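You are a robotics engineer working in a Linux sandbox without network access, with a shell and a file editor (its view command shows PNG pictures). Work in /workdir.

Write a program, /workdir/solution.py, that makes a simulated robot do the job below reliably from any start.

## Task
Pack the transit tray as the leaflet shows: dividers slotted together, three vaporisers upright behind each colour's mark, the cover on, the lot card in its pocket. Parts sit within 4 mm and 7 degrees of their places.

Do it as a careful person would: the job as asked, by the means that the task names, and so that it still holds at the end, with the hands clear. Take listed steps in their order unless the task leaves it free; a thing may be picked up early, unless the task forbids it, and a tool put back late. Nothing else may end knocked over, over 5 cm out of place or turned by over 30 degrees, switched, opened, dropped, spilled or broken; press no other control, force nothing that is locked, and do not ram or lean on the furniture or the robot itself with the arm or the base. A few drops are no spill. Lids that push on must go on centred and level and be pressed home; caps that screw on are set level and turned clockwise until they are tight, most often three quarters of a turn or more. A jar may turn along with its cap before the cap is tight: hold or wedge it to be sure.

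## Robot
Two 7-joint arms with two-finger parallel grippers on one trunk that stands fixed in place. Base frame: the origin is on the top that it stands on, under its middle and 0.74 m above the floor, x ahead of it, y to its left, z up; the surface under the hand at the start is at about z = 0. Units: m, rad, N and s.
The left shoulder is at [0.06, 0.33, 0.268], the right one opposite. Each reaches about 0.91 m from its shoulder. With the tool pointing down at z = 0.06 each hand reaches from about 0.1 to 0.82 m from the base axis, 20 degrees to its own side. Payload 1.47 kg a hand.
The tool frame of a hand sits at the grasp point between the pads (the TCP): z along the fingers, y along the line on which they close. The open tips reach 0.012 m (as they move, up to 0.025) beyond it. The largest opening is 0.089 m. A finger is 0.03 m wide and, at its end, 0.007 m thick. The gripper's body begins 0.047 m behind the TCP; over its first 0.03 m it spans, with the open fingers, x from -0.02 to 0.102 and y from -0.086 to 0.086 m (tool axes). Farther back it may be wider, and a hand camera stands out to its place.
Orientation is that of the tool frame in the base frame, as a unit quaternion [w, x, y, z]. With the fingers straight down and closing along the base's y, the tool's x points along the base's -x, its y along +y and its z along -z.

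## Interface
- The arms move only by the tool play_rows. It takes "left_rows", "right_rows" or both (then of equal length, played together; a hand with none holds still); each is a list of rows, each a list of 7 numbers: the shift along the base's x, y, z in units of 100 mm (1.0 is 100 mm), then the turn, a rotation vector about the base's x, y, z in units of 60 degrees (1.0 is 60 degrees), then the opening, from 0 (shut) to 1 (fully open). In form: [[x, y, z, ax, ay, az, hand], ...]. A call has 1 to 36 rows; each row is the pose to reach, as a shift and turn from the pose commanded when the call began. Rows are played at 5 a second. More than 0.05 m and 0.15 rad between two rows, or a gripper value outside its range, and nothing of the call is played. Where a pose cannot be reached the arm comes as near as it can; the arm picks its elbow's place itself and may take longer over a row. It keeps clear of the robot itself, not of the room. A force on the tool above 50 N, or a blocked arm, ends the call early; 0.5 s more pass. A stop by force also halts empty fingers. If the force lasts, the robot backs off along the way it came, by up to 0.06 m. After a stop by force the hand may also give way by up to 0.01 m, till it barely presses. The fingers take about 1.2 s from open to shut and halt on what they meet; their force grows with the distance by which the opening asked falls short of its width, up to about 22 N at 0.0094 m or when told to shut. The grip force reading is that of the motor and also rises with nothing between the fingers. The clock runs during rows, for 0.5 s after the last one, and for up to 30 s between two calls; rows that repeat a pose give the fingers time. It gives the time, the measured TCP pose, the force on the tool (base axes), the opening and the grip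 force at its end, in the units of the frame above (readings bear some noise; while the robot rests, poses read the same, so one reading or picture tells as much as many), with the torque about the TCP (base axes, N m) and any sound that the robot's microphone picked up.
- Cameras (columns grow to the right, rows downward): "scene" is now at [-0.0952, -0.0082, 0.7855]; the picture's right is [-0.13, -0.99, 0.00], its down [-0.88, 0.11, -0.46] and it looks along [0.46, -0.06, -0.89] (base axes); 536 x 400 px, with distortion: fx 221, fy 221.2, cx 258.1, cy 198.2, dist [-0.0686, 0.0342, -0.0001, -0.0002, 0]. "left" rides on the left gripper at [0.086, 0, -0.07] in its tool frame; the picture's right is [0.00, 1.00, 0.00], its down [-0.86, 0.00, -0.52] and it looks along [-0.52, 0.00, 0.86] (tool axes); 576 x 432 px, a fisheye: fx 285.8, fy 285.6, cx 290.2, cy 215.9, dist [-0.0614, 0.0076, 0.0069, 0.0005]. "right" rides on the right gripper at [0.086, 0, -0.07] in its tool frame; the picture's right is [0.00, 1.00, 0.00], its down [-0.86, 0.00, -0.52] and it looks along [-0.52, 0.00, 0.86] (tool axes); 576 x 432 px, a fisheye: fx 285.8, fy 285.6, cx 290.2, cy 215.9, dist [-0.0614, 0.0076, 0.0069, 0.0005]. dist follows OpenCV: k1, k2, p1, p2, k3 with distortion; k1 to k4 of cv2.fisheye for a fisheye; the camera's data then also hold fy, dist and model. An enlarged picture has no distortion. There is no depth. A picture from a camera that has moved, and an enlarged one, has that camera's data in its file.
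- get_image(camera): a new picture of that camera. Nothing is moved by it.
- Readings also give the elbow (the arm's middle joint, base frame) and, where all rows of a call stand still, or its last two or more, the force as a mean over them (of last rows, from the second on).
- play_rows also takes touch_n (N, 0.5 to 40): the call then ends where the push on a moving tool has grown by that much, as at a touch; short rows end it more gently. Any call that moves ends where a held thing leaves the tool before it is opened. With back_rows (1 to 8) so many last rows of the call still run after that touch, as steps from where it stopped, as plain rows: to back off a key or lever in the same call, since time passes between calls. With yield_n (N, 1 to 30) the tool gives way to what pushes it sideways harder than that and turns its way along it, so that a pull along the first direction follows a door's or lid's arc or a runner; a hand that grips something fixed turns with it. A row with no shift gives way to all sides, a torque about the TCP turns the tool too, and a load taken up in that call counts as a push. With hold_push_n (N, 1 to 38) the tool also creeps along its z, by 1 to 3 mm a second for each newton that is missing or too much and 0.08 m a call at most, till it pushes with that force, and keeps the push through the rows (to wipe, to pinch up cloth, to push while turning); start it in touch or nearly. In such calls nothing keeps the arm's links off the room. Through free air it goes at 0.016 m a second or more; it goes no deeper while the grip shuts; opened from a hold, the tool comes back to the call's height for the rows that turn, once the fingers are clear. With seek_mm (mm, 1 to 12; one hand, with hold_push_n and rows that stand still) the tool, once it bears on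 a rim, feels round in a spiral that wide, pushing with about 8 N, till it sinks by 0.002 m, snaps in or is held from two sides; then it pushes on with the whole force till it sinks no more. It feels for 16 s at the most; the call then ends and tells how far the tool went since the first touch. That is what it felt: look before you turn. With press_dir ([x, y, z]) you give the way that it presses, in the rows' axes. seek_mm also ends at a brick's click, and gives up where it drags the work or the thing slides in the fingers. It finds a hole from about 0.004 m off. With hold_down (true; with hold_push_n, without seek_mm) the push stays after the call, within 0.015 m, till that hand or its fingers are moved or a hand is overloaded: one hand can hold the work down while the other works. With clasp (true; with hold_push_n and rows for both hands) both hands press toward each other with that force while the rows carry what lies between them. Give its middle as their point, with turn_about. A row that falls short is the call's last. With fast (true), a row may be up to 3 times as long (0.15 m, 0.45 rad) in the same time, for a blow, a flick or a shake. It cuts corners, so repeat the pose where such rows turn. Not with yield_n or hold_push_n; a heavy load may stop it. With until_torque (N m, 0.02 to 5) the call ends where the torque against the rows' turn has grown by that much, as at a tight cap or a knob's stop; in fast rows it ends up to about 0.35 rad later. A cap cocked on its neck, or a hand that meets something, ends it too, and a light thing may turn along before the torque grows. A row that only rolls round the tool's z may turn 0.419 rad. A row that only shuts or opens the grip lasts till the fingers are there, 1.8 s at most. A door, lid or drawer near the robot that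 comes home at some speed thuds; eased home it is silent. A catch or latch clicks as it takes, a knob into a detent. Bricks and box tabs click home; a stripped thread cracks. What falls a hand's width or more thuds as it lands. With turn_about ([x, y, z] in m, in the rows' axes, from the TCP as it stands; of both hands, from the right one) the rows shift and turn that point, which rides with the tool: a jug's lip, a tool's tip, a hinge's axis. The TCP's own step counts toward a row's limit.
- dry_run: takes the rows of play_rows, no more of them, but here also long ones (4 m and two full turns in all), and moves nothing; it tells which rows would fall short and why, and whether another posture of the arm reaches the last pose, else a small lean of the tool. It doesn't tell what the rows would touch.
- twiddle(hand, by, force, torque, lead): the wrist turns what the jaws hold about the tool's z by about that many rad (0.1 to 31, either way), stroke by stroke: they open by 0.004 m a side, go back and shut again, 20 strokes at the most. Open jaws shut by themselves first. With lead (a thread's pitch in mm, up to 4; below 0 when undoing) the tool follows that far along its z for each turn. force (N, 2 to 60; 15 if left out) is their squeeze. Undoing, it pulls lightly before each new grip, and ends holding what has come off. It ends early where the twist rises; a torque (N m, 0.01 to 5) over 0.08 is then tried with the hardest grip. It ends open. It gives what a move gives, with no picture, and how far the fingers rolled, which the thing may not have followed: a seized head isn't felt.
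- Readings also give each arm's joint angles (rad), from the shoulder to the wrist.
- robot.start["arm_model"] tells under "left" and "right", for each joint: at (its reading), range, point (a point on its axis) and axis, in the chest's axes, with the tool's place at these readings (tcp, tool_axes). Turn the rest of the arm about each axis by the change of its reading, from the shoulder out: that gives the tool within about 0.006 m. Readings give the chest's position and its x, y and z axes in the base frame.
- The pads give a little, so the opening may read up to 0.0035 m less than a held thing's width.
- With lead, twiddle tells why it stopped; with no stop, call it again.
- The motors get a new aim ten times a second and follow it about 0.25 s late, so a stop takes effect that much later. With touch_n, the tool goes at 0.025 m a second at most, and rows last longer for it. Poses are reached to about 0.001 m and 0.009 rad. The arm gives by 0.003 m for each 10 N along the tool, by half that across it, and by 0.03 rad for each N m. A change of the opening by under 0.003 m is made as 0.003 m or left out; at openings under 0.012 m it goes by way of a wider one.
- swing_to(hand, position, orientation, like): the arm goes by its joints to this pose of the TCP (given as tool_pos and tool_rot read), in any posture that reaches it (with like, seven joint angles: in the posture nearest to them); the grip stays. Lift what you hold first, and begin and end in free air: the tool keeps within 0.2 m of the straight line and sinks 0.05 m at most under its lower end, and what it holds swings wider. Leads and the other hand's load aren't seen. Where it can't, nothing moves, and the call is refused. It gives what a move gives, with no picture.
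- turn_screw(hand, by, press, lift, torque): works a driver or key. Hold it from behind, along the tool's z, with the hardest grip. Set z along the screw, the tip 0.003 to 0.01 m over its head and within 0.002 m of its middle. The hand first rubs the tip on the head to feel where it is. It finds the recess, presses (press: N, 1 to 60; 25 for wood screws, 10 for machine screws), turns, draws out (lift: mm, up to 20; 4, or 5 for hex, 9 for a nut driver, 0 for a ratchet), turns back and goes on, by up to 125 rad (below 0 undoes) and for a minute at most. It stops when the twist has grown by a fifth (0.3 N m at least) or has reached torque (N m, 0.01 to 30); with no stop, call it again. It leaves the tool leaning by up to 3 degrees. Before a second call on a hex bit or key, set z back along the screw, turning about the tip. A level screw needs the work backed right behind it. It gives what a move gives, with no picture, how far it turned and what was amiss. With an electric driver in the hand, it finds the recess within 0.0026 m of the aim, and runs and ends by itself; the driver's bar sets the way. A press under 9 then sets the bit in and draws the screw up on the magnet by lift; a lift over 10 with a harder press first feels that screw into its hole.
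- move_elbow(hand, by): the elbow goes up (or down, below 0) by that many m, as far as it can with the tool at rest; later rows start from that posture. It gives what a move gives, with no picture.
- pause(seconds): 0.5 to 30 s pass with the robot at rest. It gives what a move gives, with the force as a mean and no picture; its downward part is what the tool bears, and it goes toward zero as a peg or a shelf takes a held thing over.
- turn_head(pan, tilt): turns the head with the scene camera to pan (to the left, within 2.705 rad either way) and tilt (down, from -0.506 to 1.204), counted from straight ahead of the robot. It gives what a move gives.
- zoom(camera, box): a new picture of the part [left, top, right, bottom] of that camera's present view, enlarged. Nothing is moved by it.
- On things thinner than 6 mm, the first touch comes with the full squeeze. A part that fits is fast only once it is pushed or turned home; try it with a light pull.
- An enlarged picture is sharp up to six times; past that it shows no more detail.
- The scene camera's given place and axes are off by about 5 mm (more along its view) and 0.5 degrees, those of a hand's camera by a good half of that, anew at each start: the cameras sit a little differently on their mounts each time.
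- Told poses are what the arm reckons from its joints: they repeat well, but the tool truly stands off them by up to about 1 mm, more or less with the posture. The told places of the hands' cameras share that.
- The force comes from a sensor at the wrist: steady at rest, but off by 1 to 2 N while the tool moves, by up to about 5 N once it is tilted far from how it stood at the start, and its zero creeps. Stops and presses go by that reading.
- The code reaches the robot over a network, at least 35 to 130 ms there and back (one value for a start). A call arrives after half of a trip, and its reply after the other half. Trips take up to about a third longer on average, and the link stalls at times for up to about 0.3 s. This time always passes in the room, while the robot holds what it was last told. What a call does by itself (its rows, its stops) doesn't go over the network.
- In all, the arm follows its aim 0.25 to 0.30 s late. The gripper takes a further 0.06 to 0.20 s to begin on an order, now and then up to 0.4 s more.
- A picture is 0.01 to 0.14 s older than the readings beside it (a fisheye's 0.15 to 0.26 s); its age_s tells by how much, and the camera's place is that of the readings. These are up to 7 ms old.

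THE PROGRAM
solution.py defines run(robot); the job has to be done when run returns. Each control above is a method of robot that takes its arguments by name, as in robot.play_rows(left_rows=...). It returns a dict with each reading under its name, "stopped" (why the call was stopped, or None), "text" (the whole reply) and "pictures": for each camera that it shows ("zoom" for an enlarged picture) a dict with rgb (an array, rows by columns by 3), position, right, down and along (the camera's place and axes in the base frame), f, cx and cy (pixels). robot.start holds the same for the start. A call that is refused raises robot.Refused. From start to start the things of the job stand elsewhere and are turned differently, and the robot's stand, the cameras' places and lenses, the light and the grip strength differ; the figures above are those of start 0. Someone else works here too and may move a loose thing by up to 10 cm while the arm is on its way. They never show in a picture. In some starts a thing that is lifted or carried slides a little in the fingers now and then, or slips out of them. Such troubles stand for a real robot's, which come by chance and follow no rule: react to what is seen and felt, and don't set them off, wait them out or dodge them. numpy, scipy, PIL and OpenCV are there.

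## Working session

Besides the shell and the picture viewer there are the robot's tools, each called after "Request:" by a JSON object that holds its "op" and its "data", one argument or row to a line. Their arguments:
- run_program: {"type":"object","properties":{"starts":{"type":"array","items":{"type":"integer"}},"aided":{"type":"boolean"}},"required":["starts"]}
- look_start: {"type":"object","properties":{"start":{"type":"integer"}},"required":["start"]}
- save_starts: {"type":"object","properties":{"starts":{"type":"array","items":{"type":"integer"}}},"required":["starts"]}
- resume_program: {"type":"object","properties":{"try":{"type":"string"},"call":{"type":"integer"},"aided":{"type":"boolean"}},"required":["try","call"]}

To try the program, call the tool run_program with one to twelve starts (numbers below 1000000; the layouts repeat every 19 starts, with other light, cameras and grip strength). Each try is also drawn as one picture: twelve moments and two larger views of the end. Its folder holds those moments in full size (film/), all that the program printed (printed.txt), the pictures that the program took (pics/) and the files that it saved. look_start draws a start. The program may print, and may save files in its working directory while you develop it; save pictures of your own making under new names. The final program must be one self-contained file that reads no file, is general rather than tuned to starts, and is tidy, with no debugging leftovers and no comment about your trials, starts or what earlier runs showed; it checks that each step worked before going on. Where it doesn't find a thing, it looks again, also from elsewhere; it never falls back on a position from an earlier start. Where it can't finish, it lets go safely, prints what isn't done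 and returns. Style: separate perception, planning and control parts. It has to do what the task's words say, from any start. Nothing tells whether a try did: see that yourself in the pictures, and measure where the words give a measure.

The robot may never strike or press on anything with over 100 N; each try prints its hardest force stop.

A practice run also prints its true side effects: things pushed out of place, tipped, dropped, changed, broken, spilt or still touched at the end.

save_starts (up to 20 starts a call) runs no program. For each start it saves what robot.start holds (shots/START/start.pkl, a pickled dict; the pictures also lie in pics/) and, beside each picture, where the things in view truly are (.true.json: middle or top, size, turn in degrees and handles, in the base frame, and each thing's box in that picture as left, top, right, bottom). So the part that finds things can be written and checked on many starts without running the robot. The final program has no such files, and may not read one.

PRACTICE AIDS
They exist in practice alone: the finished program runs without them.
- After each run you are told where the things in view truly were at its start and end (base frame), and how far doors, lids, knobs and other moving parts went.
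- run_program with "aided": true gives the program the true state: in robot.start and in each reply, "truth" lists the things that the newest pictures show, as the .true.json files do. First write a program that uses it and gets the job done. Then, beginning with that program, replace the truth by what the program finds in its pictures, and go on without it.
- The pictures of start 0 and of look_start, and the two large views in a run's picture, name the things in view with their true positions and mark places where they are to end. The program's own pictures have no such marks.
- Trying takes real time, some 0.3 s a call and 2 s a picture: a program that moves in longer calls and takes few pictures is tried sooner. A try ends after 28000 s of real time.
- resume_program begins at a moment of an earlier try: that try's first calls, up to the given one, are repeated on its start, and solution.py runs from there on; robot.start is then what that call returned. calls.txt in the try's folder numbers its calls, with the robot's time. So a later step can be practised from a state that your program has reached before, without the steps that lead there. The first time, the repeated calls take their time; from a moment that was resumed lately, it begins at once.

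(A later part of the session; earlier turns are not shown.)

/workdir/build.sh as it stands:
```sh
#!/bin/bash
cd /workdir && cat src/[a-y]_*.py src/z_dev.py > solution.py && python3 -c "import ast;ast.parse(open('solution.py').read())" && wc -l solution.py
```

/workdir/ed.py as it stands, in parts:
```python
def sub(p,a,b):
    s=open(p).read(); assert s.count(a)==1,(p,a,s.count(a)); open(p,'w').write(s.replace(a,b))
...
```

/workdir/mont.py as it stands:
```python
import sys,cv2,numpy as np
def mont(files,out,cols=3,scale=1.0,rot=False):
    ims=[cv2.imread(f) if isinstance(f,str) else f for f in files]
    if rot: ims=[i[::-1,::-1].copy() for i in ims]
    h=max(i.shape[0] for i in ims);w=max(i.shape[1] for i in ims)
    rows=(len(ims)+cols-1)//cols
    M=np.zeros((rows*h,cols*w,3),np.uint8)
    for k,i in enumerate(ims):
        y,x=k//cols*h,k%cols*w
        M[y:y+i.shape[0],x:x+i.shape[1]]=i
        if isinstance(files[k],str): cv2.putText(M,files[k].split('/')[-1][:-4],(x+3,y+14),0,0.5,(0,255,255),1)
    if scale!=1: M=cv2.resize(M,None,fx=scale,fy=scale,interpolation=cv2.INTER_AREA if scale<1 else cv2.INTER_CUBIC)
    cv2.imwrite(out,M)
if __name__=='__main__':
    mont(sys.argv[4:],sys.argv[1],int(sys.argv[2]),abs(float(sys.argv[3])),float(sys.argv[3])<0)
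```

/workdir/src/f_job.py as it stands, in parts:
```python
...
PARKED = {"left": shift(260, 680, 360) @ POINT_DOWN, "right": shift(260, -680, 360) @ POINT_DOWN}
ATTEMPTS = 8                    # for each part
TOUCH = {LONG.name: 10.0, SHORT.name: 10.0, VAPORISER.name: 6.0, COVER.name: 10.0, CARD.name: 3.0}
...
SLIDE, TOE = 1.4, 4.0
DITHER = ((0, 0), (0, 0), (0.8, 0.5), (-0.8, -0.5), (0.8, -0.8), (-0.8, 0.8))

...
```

```bash
cd /workdir && sed -n 155,387p src/d_plan.py; cat src/z_dev.py | sed -n 1,135p
```

```text
CARRY_Z = 135.0         # of a carried part's underside
CLEAR_Z = 140.0 + FINGERTIP     # of the TCP when the fingers pass over everything
TRAVEL_Z = 300.0        # of the TCP when the arm swings
SLANT = {LONG.name: 0.07, SHORT.name: 0.11}     # at which a divider enters its grooves
PILLARS = ((60.0, 330.0, 50.0), (60.0, -330.0, 50.0), (0.0, 0.0, 45.0))     # x, y, radius

Grasp = namedtuple("Grasp", "cost width pose")      # the tool's pose in the part's frame
Route = namedtuple("Route", "cost model part grasp release")    # released in the tray's frame


class ArmModel:
    """The kinematics of one arm with its forearm at a given roll.

    Rolled over, the wrist stands beyond the hand, which spares the elbow close to the arm's base.
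    """

    def __init__(self, start, side, forearm=0.0):
        model = start["arm_model"][side]
        chest = shift(*1000 * np.array(start["chest position"]))
        chest[:3, :3] = np.transpose(start["chest axes"])
        tool = shift(*1000 * np.array(model["tcp"]))
        tool[:3, :3] = Rotation.from_matrix(np.transpose(model["tool_axes"])).as_matrix()
        self.side, self.forearm, self.tool = side, forearm, chest @ tool
        self.rest, self.limits = np.array(model["at"]), np.array(model["range"])
        self.points = moved(chest, 1000 * np.array(model["point"]))
        self.axes = np.array(model["axis"]) @ chest[:3, :3].T
        self.base = self.points[0, :2]

    def forward(self, angles):
        """The tool's pose and the Jacobian."""
        chain, axes, points = np.eye(4), [], []
        for axis, point, angle in zip(self.axes, self.points, angles - self.rest):
            axes.append(chain[:3, :3] @ axis)
            points.append(moved(chain, point))
            chain = chain @ shift(*point) @ turn(*axis * angle) @ shift(*-point)
        pose = chain @ self.tool
        return pose, np.vstack([np.cross(axes, pose[:3, 3] - points).T, np.transpose(axes)])

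    def polar(self, pose):
        """The distance and the bearing of a pose from the arm's base."""
        x, y = pose[:2, 3] - self.base
        return np.hypot(x, y), np.arctan2(y, x)

    def roll(self, pose):
        """The hand's heading against the outward direction; the wrist ends near half a turn."""
        return wrap(heading(pose) - self.polar(pose)[1] + self.forearm * self.axes[0, 2])

    def posture(self, pose):
        """Joint angles for a pose, or None."""
        weights = np.array([1, 1, 1, 300, 300, 300]) / 1000
        angles = np.array([0.8, -0.5, -0.6, 2.4, self.forearm, -1.1, 0.0] if self.forearm else
                          [0.0, -0.3, 0.0, 2.2, 0.0, 1.3, 0.0])
        angles[0] += self.polar(pose)[1] * self.axes[0, 2]
        free = [0, 1, 2, 3, 5, 6] if self.forearm else [0, 1, 3, 4, 5, 6]
        angles[6] = rotation_between(self.forward(angles)[0], pose)[2] * self.forward(angles)[1][5, 6]
        for _ in range(40):
            reached, jacobian = self.forward(angles)
            error = weights * np.r_[pose[:3, 3] - reached[:3, 3], rotation_between(reached, pose)]
            if np.linalg.norm(error) < 1e-4:
                angles[6] = wrap(angles[6])
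                return angles
            slopes = weights[:, None] * jacobian[:, free]
            change = slopes.T @ np.linalg.solve(slopes @ slopes.T + 1e-4 * np.eye(6), error)
            angles[free] += change * min(1.0, 0.4 / abs(change).max())
        return None

    def strain(self, pose):
        """A cost that grows as a pose nears the ends of the arm's reach."""
        angles = self.posture(pose)
        if angles is None:
            return np.inf
        room = np.minimum(angles - self.limits[:, 0], self.limits[:, 1] - angles)
        folded = self.limits[3, 1] - angles[3]
        if min(room[[1, 4, 5, 6]]) < 0.06 or folded < -0.03:
            return np.inf
        span = pose[:2, 3] - self.base
        post = np.linalg.norm(self.base + span * np.clip(-self.base @ span / (span @ span), 0, 1))
        other_arm = np.linalg.norm(moved(pose, [(0, 0, 0), (60, 0, -70)])[:, :2] - self.base * (1, -1), axis=1)
        return (4 * ramp(post, 140.0, 95.0) + 6 * ramp(other_arm.min(), 235.0, 195.0)
                + 3 * ramp(abs(angles[5]), 0.4, 0.1)
                + 2 * ramp(room[5], 0.3, 0.06) + 3 * ramp(folded, 0.2, -0.03) + 3 * ramp(angles[3], 1.3, 0.6)
                + ramp(room[6], 0.7, 0.0) * (1 + 3 * ramp(folded, 0.15, -0.1) + 4 * bool(self.forearm)))

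    def overhead(self, pose, z):
        """A pose that the arm can take at a height over another, or as nearly over it as it can."""
        beyond = max(0.0, 1.0 - 380.0 / self.polar(pose)[0]) * bool(self.forearm)
        return shift(*beyond * (self.base - pose[:2, 3]), max(0.0, z - pose[2, 3])) @ pose

    def path(self, start, end, direct=False):
        """Poses from one to another that keep off the arm's base and, unless direct, the wrist's end stop."""
        (near, first), (far, last) = self.polar(start), self.polar(end)
        rolled = self.roll(end) - self.roll(start)
        if abs(wrap(heading(end) - heading(start))) < 0.3 and distance(start, end) < 60:
            rolled = wrap(rolled)
        yaw = 0.0 if direct else last - first + rolled
        lean = rotation_between(turn(z=yaw) @ start, end)
        keep_off = min(near, far, 260.0)
        nearest = np.linalg.norm(np.linspace(start[:2, 3], end[:2, 3], 30) - self.base, axis=1).min()
        stretch = np.clip(keep_off / nearest, 1.0, 6.0)
        count = int(max(stretch * distance(start, end) / 27, (abs(yaw) + np.linalg.norm(lean)) / 0.09)) + 2
        poses = []
        for t in (1 - np.cos(np.pi * np.arange(1, count + 1) / count)) / 2:
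            pose = turn(*lean * t) @ turn(z=yaw * t) @ start
            pose[:3, 3] = (1 - t) * start[:3, 3] + t * end[:3, 3]
            outward = pose[:2, 3] - self.base
            pose[:2, 3] = self.base + outward * max(1.0, keep_off / np.linalg.norm(outward))
            poses.append(pose)
        return poses


def pillar_blocks(margin=0.0):
    return [block(r + margin, r + margin, (0, 250 + 5 * margin)).at(shift(x, y)) for x, y, r in PILLARS]


def hand_at(pose, opening):
    return [b.at(pose) for b in hand_blocks(opening) + WRIST_BLOCKS]


def clearance(pose, opening, obstacles):
    """The least distance of the hand at a pose from some blocks and from the robot's pillars."""
    hand = hand_at(pose, opening)
    points = np.vstack([b.lattice(3) for b in hand])
    gaps = [(np.hypot(points[:, 0] - x, points[:, 1] - y) - radius).min() for x, y, radius in PILLARS]
    return min(gaps + [separation(hand, [b for b in obstacles if b.gap(pose[None, :3, 3])[0] < 240])])


def grasps(kind):
    """The ways to hold a part by its top."""
    ways = [(0.0, kind.width, 0.0, 0.0)]
    if kind is VAPORISER:
        ways += [(2.5, 22.6, np.pi / 2, 0.0)]
        ways += [(cost + 4 * abs(pitch), width, yaw, pitch) for cost, width, yaw, _ in ways
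                 for pitch in (-0.45, -0.25, 0.25, 0.45)]
    return [Grasp(cost, width, shift(z=kind.grip_z + 9 * abs(pitch)) @ turn(z=yaw + side) @ turn(y=pitch)
                  @ shift(z=FINGERTIP) @ POINT_DOWN)
            for cost, width, yaw, pitch in ways for side in (0.0, np.pi)]


def approach_opening(width):
    return width + (24.0 if width > 6 else 9.0)


def lookout(part, grasp):
    """The pose above a grasp from which the hand camera examines a part."""
    tool = part.pose @ grasp.pose
    if part.kind is VAPORISER:
        return shift(z=60.0) @ tool
    if part.kind is COVER:
        return shift(z=100.0) @ tool
    return shift(*-30.0 * part.pose[:3, 1]) @ shift(z=140.0 - part.kind.grip_z) @ tool


def lifted(part_pose, grasp):
    """The tool's pose when a part has been raised along its own axis to the carrying height."""
    return part_pose @ shift(z=CARRY_Z - part_pose[2, 3]) @ grasp.pose


def endings(fees, scene, part, place, grasp):
    """The ways to put in a part that is held so; fees tells what using each arm's model costs."""
    for (model, fee), yaw in itertools.product(fees.items(), part.ways_round()):
        release = place.release @ turn(z=yaw)
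        tool = scene.tray @ release @ grasp.pose
        cost = fee + grasp.cost + 3 * ramp(clearance(tool, grasp.width, []), 15.0, -5.0)
        cost += max(model.strain(tool), model.strain(lifted(scene.tray @ release, grasp)))
        if np.isfinite(cost):
            yield Route(cost, model, part, grasp, release)


def near_leaflets(tool):
    """A cost that grows as the hand's camera nears the boards at the back of the bench."""
    return ramp(moved(tool, CAMERA_MOUNT[:3, 3])[0], 480.0, 620.0)


def routes(fees, scene, part, place):
    """The ways to take a standing part to its place."""
    obstacles = scene.blocks(but=part)
    found = []
    for grasp in grasps(part.kind):
        if found and grasp.cost > min(route.cost for route in found) + 3.0:
            continue
        tool = part.pose @ grasp.pose
        gap = clearance(tool, approach_opening(grasp.width), obstacles)
        if gap < 0.5:
            continue
        for route in endings(fees, scene, part, place, grasp):
            model = route.model
            cost = route.cost + near_leaflets(tool) + 2 * ramp(gap, 12.0, 0.0) * (part.kind is VAPORISER)
            cost += 0.1 * abs(model.roll(scene.tray @ route.release @ grasp.pose) - model.roll(tool))
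            cost += max(model.strain(tool), model.strain(lifted(part.pose, grasp)))
            if np.isfinite(cost):
                found.append(route._replace(cost=cost))
    return found


def slanted(kind, level, slide, tilt, depth):
    """A divider's pose against its place, when it is tilted about a level of its leading end."""
    return shift(slide + kind.half[0], 0, level) @ turn(y=tilt) @ shift(-kind.half[0], 0, -depth)


def way_down(tray, route):
    """The poses that the tool goes through as it puts a part in."""
    end, kind = tray @ route.release, route.part.kind
    slants = [end @ slanted(kind, 0.0, 0.0, SLANT[kind.name], -25.0)] if kind.name in SLANT else []
    return [lifted(end, route.grasp)] + [pose @ route.grasp.pose for pose in slants + [end]]


def descent(start, end, care):
    """Heights from start down to end, closely spaced round those where a touch is likely."""
    heights, z = [], start
    while z > end + 1e-6:
        slow = any(-3.0 < z - level <= 3.5 + 1e-6 for level in care)
        ahead = [level + 3.5 for level in care if level + 3.5 < z - 1e-6]
        z = max(end, z - 1.2) if slow else max([end, z - 30.0] + ahead)
        heights += [z] * (2 if not slow and z in ahead else 1)
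    return heights


def viewpoints(model, centre, obstacles, boards):
    """Poses from which a hand camera looks at a spot: some choices for each quarter turn round it."""
    quarters = []
    for quarter in range(4):
        choices = []
        for swing, out in itertools.product((0.0, -0.5, 0.5), (35.0, 0.0, -35.0)):
            yaw = (quarter - 1) * np.pi / 2 + swing
            pose = centre @ turn(z=yaw) @ shift(out, 0, (200.0, 250.0)[quarter % 2]) @ POINT_DOWN
            cost = model.strain(pose) + 5 * ramp(clearance(pose, FULL_OPENING, obstacles), 25.0, 0.0)
            if cost < 5 and separation(hand_at(pose, FULL_OPENING), boards) > 35.0:
                choices.append((cost + abs(swing) + abs(out - 35) / 70, pose))
        quarters.append([pose for _, pose in sorted(choices, key=lambda choice: choice[0])[:3]])
    return [choices for choices in quarters if choices]




# ---------------- development recorder (not part of the final program)
import pickle as _pk, time as _tm, traceback as _tb, base64 as _b64
np.set_printoptions(precision=1, suppress=True, linewidth=200)
_LOG = open("log.txt", "w")
_REC = []
_ST = {"calls": 0, "t": 0.0, "pic": 0}
def _p(*a): print(f"[{_ST['calls']:4d} {_ST['t']:6.1f}]", *a, file=_LOG, flush=True)
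def _xyt(p): return np.r_[p[:2, 3], np.degrees(heading(p))]
def _tw(p): return np.r_[p[:3, 3], np.degrees(rotation_between(np.eye(4), p))]
def _over(view, items, text):
    im = np.clip(view.rgb[:, :, ::-1] * 1.15, 0, 255).astype(np.uint8)
    for shape, pose, clutter in items:
        pts, px, nr, scale = visible_edges(view, shape, inverse(view.camera) @ pose, view.hand + list(clutter))
        if not len(px): continue
        off, _ = nearest_edges(view, px, nr, max(1.8, 0.6 * np.median(scale)))
        for (u, v), o, s in zip(px, off, scale):
            cv2.circle(im, (int(u * 16), int(v * 16)), 14, (0, 255, 0) if abs(o) < max(0.7, 0.35 * s) else (0, 0, 255), -1, cv2.LINE_AA, 4)
    cv2.putText(im, f"{_ST['calls']} {text}", (3, 14), 0, 0.5, (0, 255, 255), 1)
    cv2.imwrite(f"o{_ST['calls']:04d}_{text.split()[0]}{len(_REC)}.jpg", im)
def _rec(tag, view, **kw):
    _REC.append(dict(tag=tag, call=_ST["calls"], pic=view.meta, tool=view.tool, camera=view.camera, opening=view.opening, bench=view.bench, truth=_ST.get("truth"), **kw))
_oldinit = View.__init__
def _vinit(self, picture, tool, opening, mount, bench):
    _oldinit(self, picture, tool, opening, mount, bench)
    self.meta = dict(picture, rgb=cv2.imencode(".png", picture["rgb"])[1].tobytes()); self.opening = opening
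View.__init__ = _vinit
def _state(P):
    return dict(tray=P.scene.tray, rack=P.scene.rack, boards=[tuple(b) for b in P.scene.boards], busy=P.busy, loose=[(p.kind.name, p.pose, p.colour, p.slot, p.stray) for p in P.scene.loose],
                marks=[p.colour for p in P.scene.places if p.colour][::3], filled=[p.filled for p in P.scene.places],
                arms={s: dict(mount=a.mount, calibrated=a.calibrated, aim=a.aim, opening=a.opening, bench=a.bench) for s, a in P.arms.items()})
def _note(self, what, *a):
    if what == "calibrate":
        arm, mount, views, fit = a
        _p(what, arm.side, len(views), "mount", _tw(inverse(CAMERA_MOUNT) @ mount), "tray", _xyt(fit.pose), "q %.2f" % fit.quality)
        for v in views:
            v.camera = v.tool @ mount; _rec("cal", v, state=_state(self)); _over(v, [(TRAY, fit.pose, self.scene.blocks(margin=2))], "cal")
    elif what == "examine":
        view, part, fit = a
        _p(what, part.colour, part.kind.name, _xyt(fit.pose), "moved", _xyt(fit.pose) - _xyt(part.pose), "q %.2f" % fit.quality)
        _rec(what, view, kind=part.kind.name, colour=part.colour, guess=part.pose, fit=tuple(fit), state=_state(self))
        _over(view, [(part.kind.shape, fit.pose, self.scene.blocks(but=part))], "examine %.2f" % fit.quality)
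    elif what == "sight":
        view, kind, hold, part, tray, clutter, shape = a
        _p(what, "hold", _tw(inverse(hold) @ part.pose), "q %.2f" % part.quality, "tray", _xyt(inverse(self.scene.tray) @ tray.pose), "q %.2f" % tray.quality)
        _rec(what, view, kind=kind.name, hold=hold, part=tuple(part), tray=tuple(tray), state=_state(self))
        _over(view, [(kind.shape, view.tool @ part.pose, []), (shape, tray.pose, clutter)], "sight %.2f %.2f" % (part.quality, tray.quality))
    elif what in ("toe", "slid", "heel", "lowered"):
        st, arm, goal, hold = a; R = (goal[:3, :3]).T
        _p(" ", what, "STOP" if st else "", "at", _tw(inverse(goal) @ arm.pose @ hold), "F", R @ arm.reading("force"), "T", R @ arm.reading("wrist_torque") * 100, "w %.1f" % arm.width)
    elif what == "confirm":
        view, place, fit, clutter = a
        _p(what, _xyt(inverse(self.scene.tray @ place.seat) @ fit.pose), "q %.2f" % fit.quality)
        _rec(what, view, place=self.scene.places.index(place), fit=tuple(fit), state=_state(self))
        _over(view, [(place.kind.shape, fit.pose, clutter)], "confirm %.2f" % fit.quality)
    elif what == "survey":
        _p(what, len(a[0]), "tray", _xyt(self.scene.tray), " ".join("%s(%.0f,%.0f)" % ((p.colour or p.kind.name)[0], *p.pose[:2, 3]) for p in self.scene.loose))
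        for v in a[0]: _rec(what, v, state=_state(self))
    elif what == "seek":
        views, kind, colour, guess, fit, setting = a; mid = middle_of(kind, fit.pose)
        near = [t for t in _ST.get("truth") or [] if kind.name in t["name"] and np.linalg.norm(np.array(t.get("centre", t.get("top"))) * 1e3 - mid) < 30]
        _p(what, colour, kind.name, len(views), "mid", mid, "z", np.round(fit.pose[:3, 2], 2).tolist(), "from guess %.0f mm %.0f deg" % (np.linalg.norm(mid - middle_of(kind, guess)), np.degrees(np.linalg.norm(rotation_between(guess, fit.pose)))), "q %.2f" % fit.quality,
           *[("TRUE", (np.array(t.get("centre", t.get("top"))) * 1e3 - mid).round(1).tolist(), "tilt", t.get("tilt", 0), "vs %.0f" % np.degrees(np.arccos(np.clip(fit.pose[2, 2], -1, 1)))) for t in near[:1]])
        for k, v in enumerate(views):
            _rec(what, v, kind=kind.name, colour=colour, guess=guess, fit=tuple(fit), setting=[[tuple(b) for b in s] for s in setting], extra=[tuple(b) for b in v.hand[9:]], state=_state(self))
            _over(v, [(kind.shape, fit.pose, setting.known)], "seek %.2f" % fit.quality)
    elif what == "lift":
        l, tool = a; _p(what, l.model.side, l.model.forearm, "cost %.1f w %.1f gape %.1f" % (l.cost, l.grasp.width, l.gape), "at", _xyt(tool), "z %.0f tilt %.0f" % (tool[2, 3], np.degrees(np.arccos(min(1, -tool[2, 2])))), "tips", moved(l.grasp.pose, (0, 0, FINGERTIP)), "dir", l.grasp.pose[:3, 2])
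    elif what == "exchange":
        e, held = a; _p(what, "cost %.1f w %.1f" % (e.cost, e.grasp.width), "tips", moved(e.grasp.pose, (0, 0, FINGERTIP)), "dir", e.grasp.pose[:3, 2], "giver", (e.pose @ held.pose)[:3, 3], (e.pose @ held.pose)[:3, 2], "taker", (e.pose @ e.grasp.pose)[:3, 2])
    elif what == "start":
        _p("=====", a[0]); _REC.append(dict(tag="state", call=_ST["calls"], state=_state(self)))
    elif what in ("refused", "route"):
        r = a[0]; _p(what, r.model.side, r.model.forearm, "cost %.1f" % r.cost, "w", r.grasp.width, "grasp", _xyt(r.part.pose @ r.grasp.pose), "tilt %.0f" % np.degrees(np.arccos(min(1, -r.grasp.pose[2, 2]))), _ST.get("dry", "")[:200] if what == "refused" else "")
    elif a and isinstance(a[0], View):
        _rec(what, a[0], state=_state(self)); _over(a[0], a[1], what); _p(what, *a[2:])
    else:
        _p(what, *[("%.1f" % x if isinstance(x, float) else x) for x in a])
Packer.note = _note
class _Spy:
    def __init__(s, r): s._r = r; s.start = r.start; s.Refused = r.Refused
    def __getattr__(s, n):
        f = getattr(s._r, n)
        def g(**k):
            try: o = f(**k)
            except s._r.Refused as e:
                _ST["dry"] = str(e); _p("REFUSED", n, str(e)[:200]); raise
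            _ST["calls"] += 1; _ST["t"] = o.get("time_s", _ST["t"])
            if n == "dry_run":
                _ST["dry"] = o["text"]
                if "every row is in reach" not in o["text"]: _p("DRY", list(k), " ".join(o["text"].split())[:330])
            if n == "play_rows" and "short" in o["text"] and not o.get("stopped"): _p("SHORT", [l for l in o["text"].split("\n") if "short" in l][0][:200])
            if n in ("zoom", "get_image") and "truth" in o: _ST["truth"] = o["truth"].get("things") if isinstance(o["truth"], dict) else o["truth"]
            if o.get("stopped") and "as much as was asked" not in str(o["stopped"]): _p("STOP", n, o["stopped"])
            if n != "dry_run" and ("sound" in o["text"].lower() or "heard" in o["text"].lower()): _p("SOUND", [l for l in o["text"].split("\n") if "sound" in l.lower() or "heard" in l.lower()])
            return o
        return g
def _resume(robot):
    st, first, call = _pk.loads(_b64.b64decode(RESUME))
    _ST["calls"] = call
    _REC.append(dict(tag="first", start={**first, "pictures": {k: dict(v) for k, v in first["pictures"].items()}}))
    for side in ("left", "right"): first["pictures"][side]["rgb"] = np.zeros((432, 576, 3), np.uint8)
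    robot.start = {**first, **{k: v for k, v in robot.start.items() if k != "pictures"}, "arm_model": first["arm_model"]}
    P = Packer(robot); K = {k.name: k for k in (LONG, SHORT, CARD, VAPORISER, COVER)}
    P.scene.tray, P.busy = np.array(st["tray"]), st["busy"]
    P.scene.loose = [Part(K[n], np.array(p), *c) for n, p, *c in st["loose"]]; P.scene.rack = None if st.get("rack") is None else np.array(st["rack"]); P.scene.places = packing_list(st["marks"])
    if st.get("boards"): P.scene.boards = [Box(*map(np.array, b)) for b in st["boards"]]
    elif P.scene.rack is not None: P.scene.furnish(P.scene.rack)
    for p, f in zip(P.scene.places, st["filled"]): p.filled = f
    for side, d in st["arms"].items():
        for k, v in d.items(): setattr(P.arms[side], k, np.array(v) if isinstance(v, list) else v)
        if P.arms[side].reading("joint angles")[4] > 1.8: P.arms[side].model = P.arms[side].rolled_over
    RESUME_HOOK(P)
def _snap(P, name, point, half=45):
    """zoomed head camera picture round a point"""
    robot = P.arms["left"].robot
    if "scene" not in _ST: _ST["scene"] = robot.get_image(camera="scene")["pictures"]["scene"]
    p = _ST["scene"]; d = np.array(point) / 1e3 - p["position"]
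    u, v = p["cx"] + p["f"] * (d @ p["right"]) / (d @ p["along"]), p["cy"] + p["f"] * (d @ p["down"]) / (d @ p["along"])
    im = robot.zoom(camera="scene", box=[int(u - half), int(v - half * .75), int(u + half), int(v + half * .75)])["pictures"]["zoom"]["rgb"]
    cv2.imwrite(f"x{_ST['calls']:04d}_{name}.jpg", im[:, :, ::-1])
def RESUME_HOOK(P): P.fill()
RESUME = ""
_run = run
def run(robot):
    t0 = _tm.time()
    if not RESUME: _REC.append(dict(tag="first", start={**robot.start, "pictures": {k: dict(v, rgb=None) for k, v in robot.start["pictures"].items()}}))
    try:
        if RESUME: _resume(_Spy(robot))
        else: _run(_Spy(robot))
    except Exception:
        _p(_tb.format_exc()); print(_tb.format_exc().strip().split("\n")[-1])
    _p("end; real %.0f s" % (_tm.time() - t0))
    _pk.dump(_REC, open("rec.pkl", "wb"))
```

```bash
cd /workdir && cat resume.py h6.py ed.py && cp -r src v/src_c11 && python3 - <<'E'
from ed import *
sub(F, "ATTEMPTS = 8 ", "ATTEMPTS = 12")
sub(F, "DITHER = ((0, 0), (0, 0), (0.8, 0.5), (-0.8, -0.5), (0.8, -0.8), (-0.8, 0.8))",
       "DITHER = ((0, 0), (0, 0), (-1.2, 0), (0.8, 0.7), (-0.8, -0.8), (-2.0, 0.7), (0.8, -0.8), (-0.8, 1.2))")
E
grep -n "ATTEMPTS =\|^DITHER" src/f_job.py; python3 resume.py 036_start115 p4 h6.py
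```

```text
"""usage: resume.py RUN (pK | CALL) [hook.py] -> builds solution.py to resume at place K or at a call"""
import sys,pickle,base64,subprocess,numpy as np,os
run,k=sys.argv[1],sys.argv[2];R=pickle.load(open(f'runs/{run}/rec.pkl','rb'))
first=[r for r in R if r['tag']=='first'][0]['start']
if k[0]=='p': r=[r for r in R if r['tag']=='state' and sum(r['state']['filled'])==int(k[1:])][0];call=r['call']
else:
    call=int(k);r=[r for r in R if 'state' in r and r['call']<=call][-1]
    for d in r['state']['arms'].values(): d.pop('aim')
def plain(x):
    if isinstance(x,dict): return {a:plain(b) for a,b in x.items()}
    if isinstance(x,(list,tuple)): return [plain(a) for a in x]
    return x.tolist() if isinstance(x,(np.ndarray,np.generic)) else x
subprocess.run('./build.sh');s=open('solution.py').read()
s=s.replace('RESUME = ""','RESUME = "%s"'%base64.b64encode(pickle.dumps((plain(r['state']),plain(first),call))).decode())
if len(sys.argv)>3: s+='\n'+open(sys.argv[3]).read()
open('solution.py','w').write(s);print('resume at call',call)
MORE = 2
def RESUME_HOOK(P):
    n = len(P.scene.packed()); surveyed = False
    while len(P.scene.packed()) < n + MORE and P.scene.unfilled():
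        if not P.persist(P.scene.due()[0], P.transfer, surveyed): print("not done:", P.scene.due()[0]); return
        surveyed = True
    print("packed", len(P.scene.packed()))
def sub(p,a,b):
    s=open(p).read(); assert s.count(a)==1,(p,a,s.count(a)); open(p,'w').write(s.replace(a,b))
def between(p,a,b,new):
    s=open(p).read(); i=s.index(a); j=s.index(b,i) if b else len(s); open(p,'w').write(s[:i]+new+s[j:])
A,B,C,D,E,F,Z=['/workdir/src/'+n for in_ in [0] for n in 'a_head.py b_shapes.py c_see.py d_plan.py e_arm.py f_job.py z_dev.py'.split()]
10:ATTEMPTS = 12                   # for each part
16:DITHER = ((0, 0), (0, 0), (-1.2, 0), (0.8, 0.7), (-0.8, -0.8), (-2.0, 0.7), (0.8, -0.8), (-0.8, 1.2))
2575 solution.py
resume at call 218
```

```bash
cd /workdir && sed 's/surveyed = False/surveyed = True/; s/MORE = 2/MORE = 1/' h6.py > h11.py && python3 resume.py 036_start115 p4 h11.py
```

```text
2575 solution.py
resume at call 218
```

Request:
{"op": "resume_program", "data": {
  "try": "036_start115",
  "call": 218
}}

```text
start 115: the program ran to its end; ended at 456 s after 61 calls; force stops 0; side effects: none; picture: runs/037_start115/film.png
truly, at the start (base frame, m): transit tray middle [0.227, -0.054, 0.019], turned -101.0 degrees; long divider middle [0.332, -0.07, 0.027], turned -90.0 degrees; long divider middle [0.356, -0.07, 0.027], turned -90.0 degrees; short divider middle [0.38, -0.07, 0.027], turned -90.0 degrees; short divider middle [0.404, -0.07, 0.027], turned -90.0 degrees; short divider middle [0.428, -0.07, 0.027], turned -90.0 degrees; lot card middle [0.452, -0.07, 0.03], turned -90.0 degrees; pink vaporiser middle [0.403, 0.273, 0.055], turned -90.0 degrees; pink vaporiser middle [0.309, 0.175, 0.055], turned -96.0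 degrees; pink vaporiser middle [0.083, 0.121, 0.055], turned -129.0 degrees; orange vaporiser middle [0.433, 0.101, 0.055], turned -61.0 degrees; orange vaporiser middle [0.202, 0.099, 0.055], turned -71.0 degrees; orange vaporiser middle [0.14, 0.168, 0.055], turned -87.0 degrees; white vaporiser middle [0.232, 0.18, 0.055], turned -94.0 degrees; white vaporiser middle [0.392, 0.027, 0.055], turned -77.0 degrees; white vaporiser middle [0.303, 0.117, 0.055], turned -96.0 degrees
truly, at the end (base frame, m): transit tray middle [0.231, -0.055, 0.019], turned -102.0 degrees; long divider middle [0.247, -0.051, 0.027], turned -101.0 degrees; long divider middle [0.219, -0.045, 0.027], turned -102.0 degrees; short divider middle [0.233, -0.049, 0.027], turned -11.0 degrees; short divider middle [0.241, -0.007, 0.027], turned -11.0 degrees; short divider middle [0.224, -0.09, 0.027], turned -11.0 degrees; lot card middle [0.451, -0.07, 0.03], turned -90.0 degrees; pink vaporiser middle [0.403, 0.273, 0.055], turned -90.0 degrees; pink vaporiser middle [0.309, 0.175, 0.055], turned -96.0 degrees; pink vaporiser middle [0.083, 0.121, 0.055], turned -129.0 degrees; orange vaporiser middle [0.433, 0.101, 0.055], turned -61.0 degrees; orange vaporiser middle [0.202, 0.099, 0.055], turned -71.0 degrees; orange vaporiser middle [0.14, 0.168, 0.055], turned -87.0 degrees; white vaporiser middle [0.232, 0.18, 0.055], turned -94.0 degrees; white vaporiser middle [0.392, 0.027, 0.055], turned -77.0 degrees; white vaporiser middle [0.303, 0.117, 0.055], turned -96.0 degrees
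packed 5
```

```bash
cd /workdir && cat runs/037_start115/log.txt; ls runs/037_start115
```

```text
[ 218    0.0] ===== short divider
[ 223  366.0] route right 0.0 cost 0.1 w 2.6 grasp [431.  -71.3 -92. ] tilt 0 
[ 226  368.5] examine  short divider [427.3 -69.9 -89.9] moved [-3.7  1.4  2.1] q 0.97
[ 229  377.1] gripped 2.4 24.5 [-0.1  0.   0.2]
[ 233  383.9] sight hold [ 0.1 -0.1 -0.   0.   0.   0. ] q 0.91 tray [-1.1  1.4 -0.8] q 0.86
[ 237  389.7] sight hold [ 0.  -0.  -0.  -0.   0.   0.1] q 0.93 tray [-0.1 -0.2  0. ] q 0.96
[ 240  396.4]   toe STOP at [-0.4  0.6 18.6 -0.   6.  -0.2] F [ 0.6 -0.8  1.7] T [-2.5 -7.7 -2. ] w 2.4
[ 244  399.6] sight hold [ 0.  -0.  -0.   0.   0.   0.1] q 0.92 tray [-0.1 -0.   0. ] q 0.93
[ 247  406.2]   toe STOP at [-0.4  0.4 18.3 -0.1  5.8 -0.2] F [-0.3 -0.9  1.1] T [ 2.8 -3.5 -2. ] w 2.4
[ 251  409.4] sight hold [-0. -0. -0.  0.  0.  0.] q 0.93 tray [-0.   0.2 -0. ] q 0.94
[ 254  416.0]   toe STOP at [-0.   0.2 18.4 -0.1  6.  -0.1] F [ 0.3 -1.5  1.3] T [ 1.8 -3.7 -3. ] w 2.4
[ 258  419.1] sight hold [-0. -0. -0. -0.  0.  0.] q 0.93 tray [ 0.1 -0.4  0. ] q 0.93
[ 261  425.6]   toe STOP at [-1.4  0.1 18.6 -0.4  5.9 -0.3] F [ 0.4 -0.2  0.4] T [0. 0. 0.] w 2.4
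[ 265  428.8] sight hold [-0.  0. -0.  0.  0.  0.] q 0.92 tray [0.2 0.3 0. ] q 0.92
[ 268  435.5]   toe  at [-1.1 -0.1 13.1 -0.   6.4 -0.1] F [0.2 0.  0.2] T [-2.2  0.6  1. ] w 2.4
[ 269  436.9]   slid  at [ 0.4 -0.3 13.6 -0.1  6.6  0. ] F [-3.1  0.1  1.3] T [2.1 9.6 1. ] w 2.4
[ 270  439.4]   heel  at [ 2.4 -0.2  8.4 -0.2 -0.1 -0.1] F [-0.1  0.1  0. ] T [2.  0.4 2. ] w 2.4
[ 271  441.8]   lowered  at [ 0.6 -0.2 -0.5 -0.3  0.  -0.1] F [-0.1  0.2  0.4] T [-4.5 -3.   1. ] w 2.4
[ 276  453.6] pressed True 0.2 [0.4 0.1 0.8]
[ 279  456.2] confirm [ 1.7 -0.8  0.5] q 0.89
[ 279  456.2] end; real 132 s
calls.txt
film
film.png
log.txt
o0226_examine3.jpg
o0233_sight4.jpg
o0237_sight5.jpg
o0244_sight6.jpg
o0251_sight7.jpg
o0258_sight8.jpg
o0265_sight9.jpg
o0279_confirm10.jpg
pics
printed.txt
rec.pkl
solution.py
```

```bash
cd /workdir && python3 mont.py v/m1.jpg 2 1.0 runs/037_start115/o0237_sight5.jpg runs/037_start115/o0279_confirm10.jpg && head -12 runs/036_start115/log.txt
```

```text
[  29   38.3] survey 8 tray [ 230.  -45. -100.] l(335,-68) l(359,-69) s(383,-70) s(407,-70) s(431,-71) l(455,-72) c(245,-315) p(313,175) p(407,273) p(85,122) o(142,169) o(437,100) o(205,99) w(306,117) w(396,27) w(236,180) t(258,274) t(255,95) t(435,165)
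[  53   78.7] calibrate left 4 mount [-1.1  0.2  3.3 -0.3 -0.1 -0. ] tray [ 228.9  -46.  -101.2] q 0.76
[  79  118.6] calibrate right 4 mount [ 1.3  2.1  2.9  0.1 -0.2  0.1] tray [ 228.9  -46.5 -101. ] q 0.81
[  79  118.6] marks ['pink', 'orange', 'white', 'teal'] 0.9987794
[  79  118.6] ===== long divider
[  84  128.2] route right 0.0 cost 0.0 w 2.6 grasp [335.  -67.9  88. ] tilt 0 
[  87  131.2] examine  long divider [331.9 -69.8 -90. ] moved [-3.1 -1.8  2. ] q 0.88
[  90  139.8] gripped 2.4 24.4 [-0.1  0.2  0. ]
[  94  144.2] sight hold [-0.3  0.1  0.  -0.   0.   0. ] q 0.81 tray [ 0.1 -0.3  0. ] q 0.84
[  98  150.5] sight hold [-0.  0.  0. -0.  0. -0.] q 0.81 tray [ 0.1  0.4 -0.1] q 0.73
[ 101  155.5]   toe  at [-1.6  0.  33.4 -0.1  4.1 -0. ] F [ 0.3 -0.1 -0. ] T [ 2.4  3.5 -0. ] w 2.4
[ 102  156.9]   slid  at [ 0.5  0.2 34.   0.   4.2 -0.1] F [-0.7  0.1  0.2] T [-1.4 -3.3 -1. ] w 2.4
```

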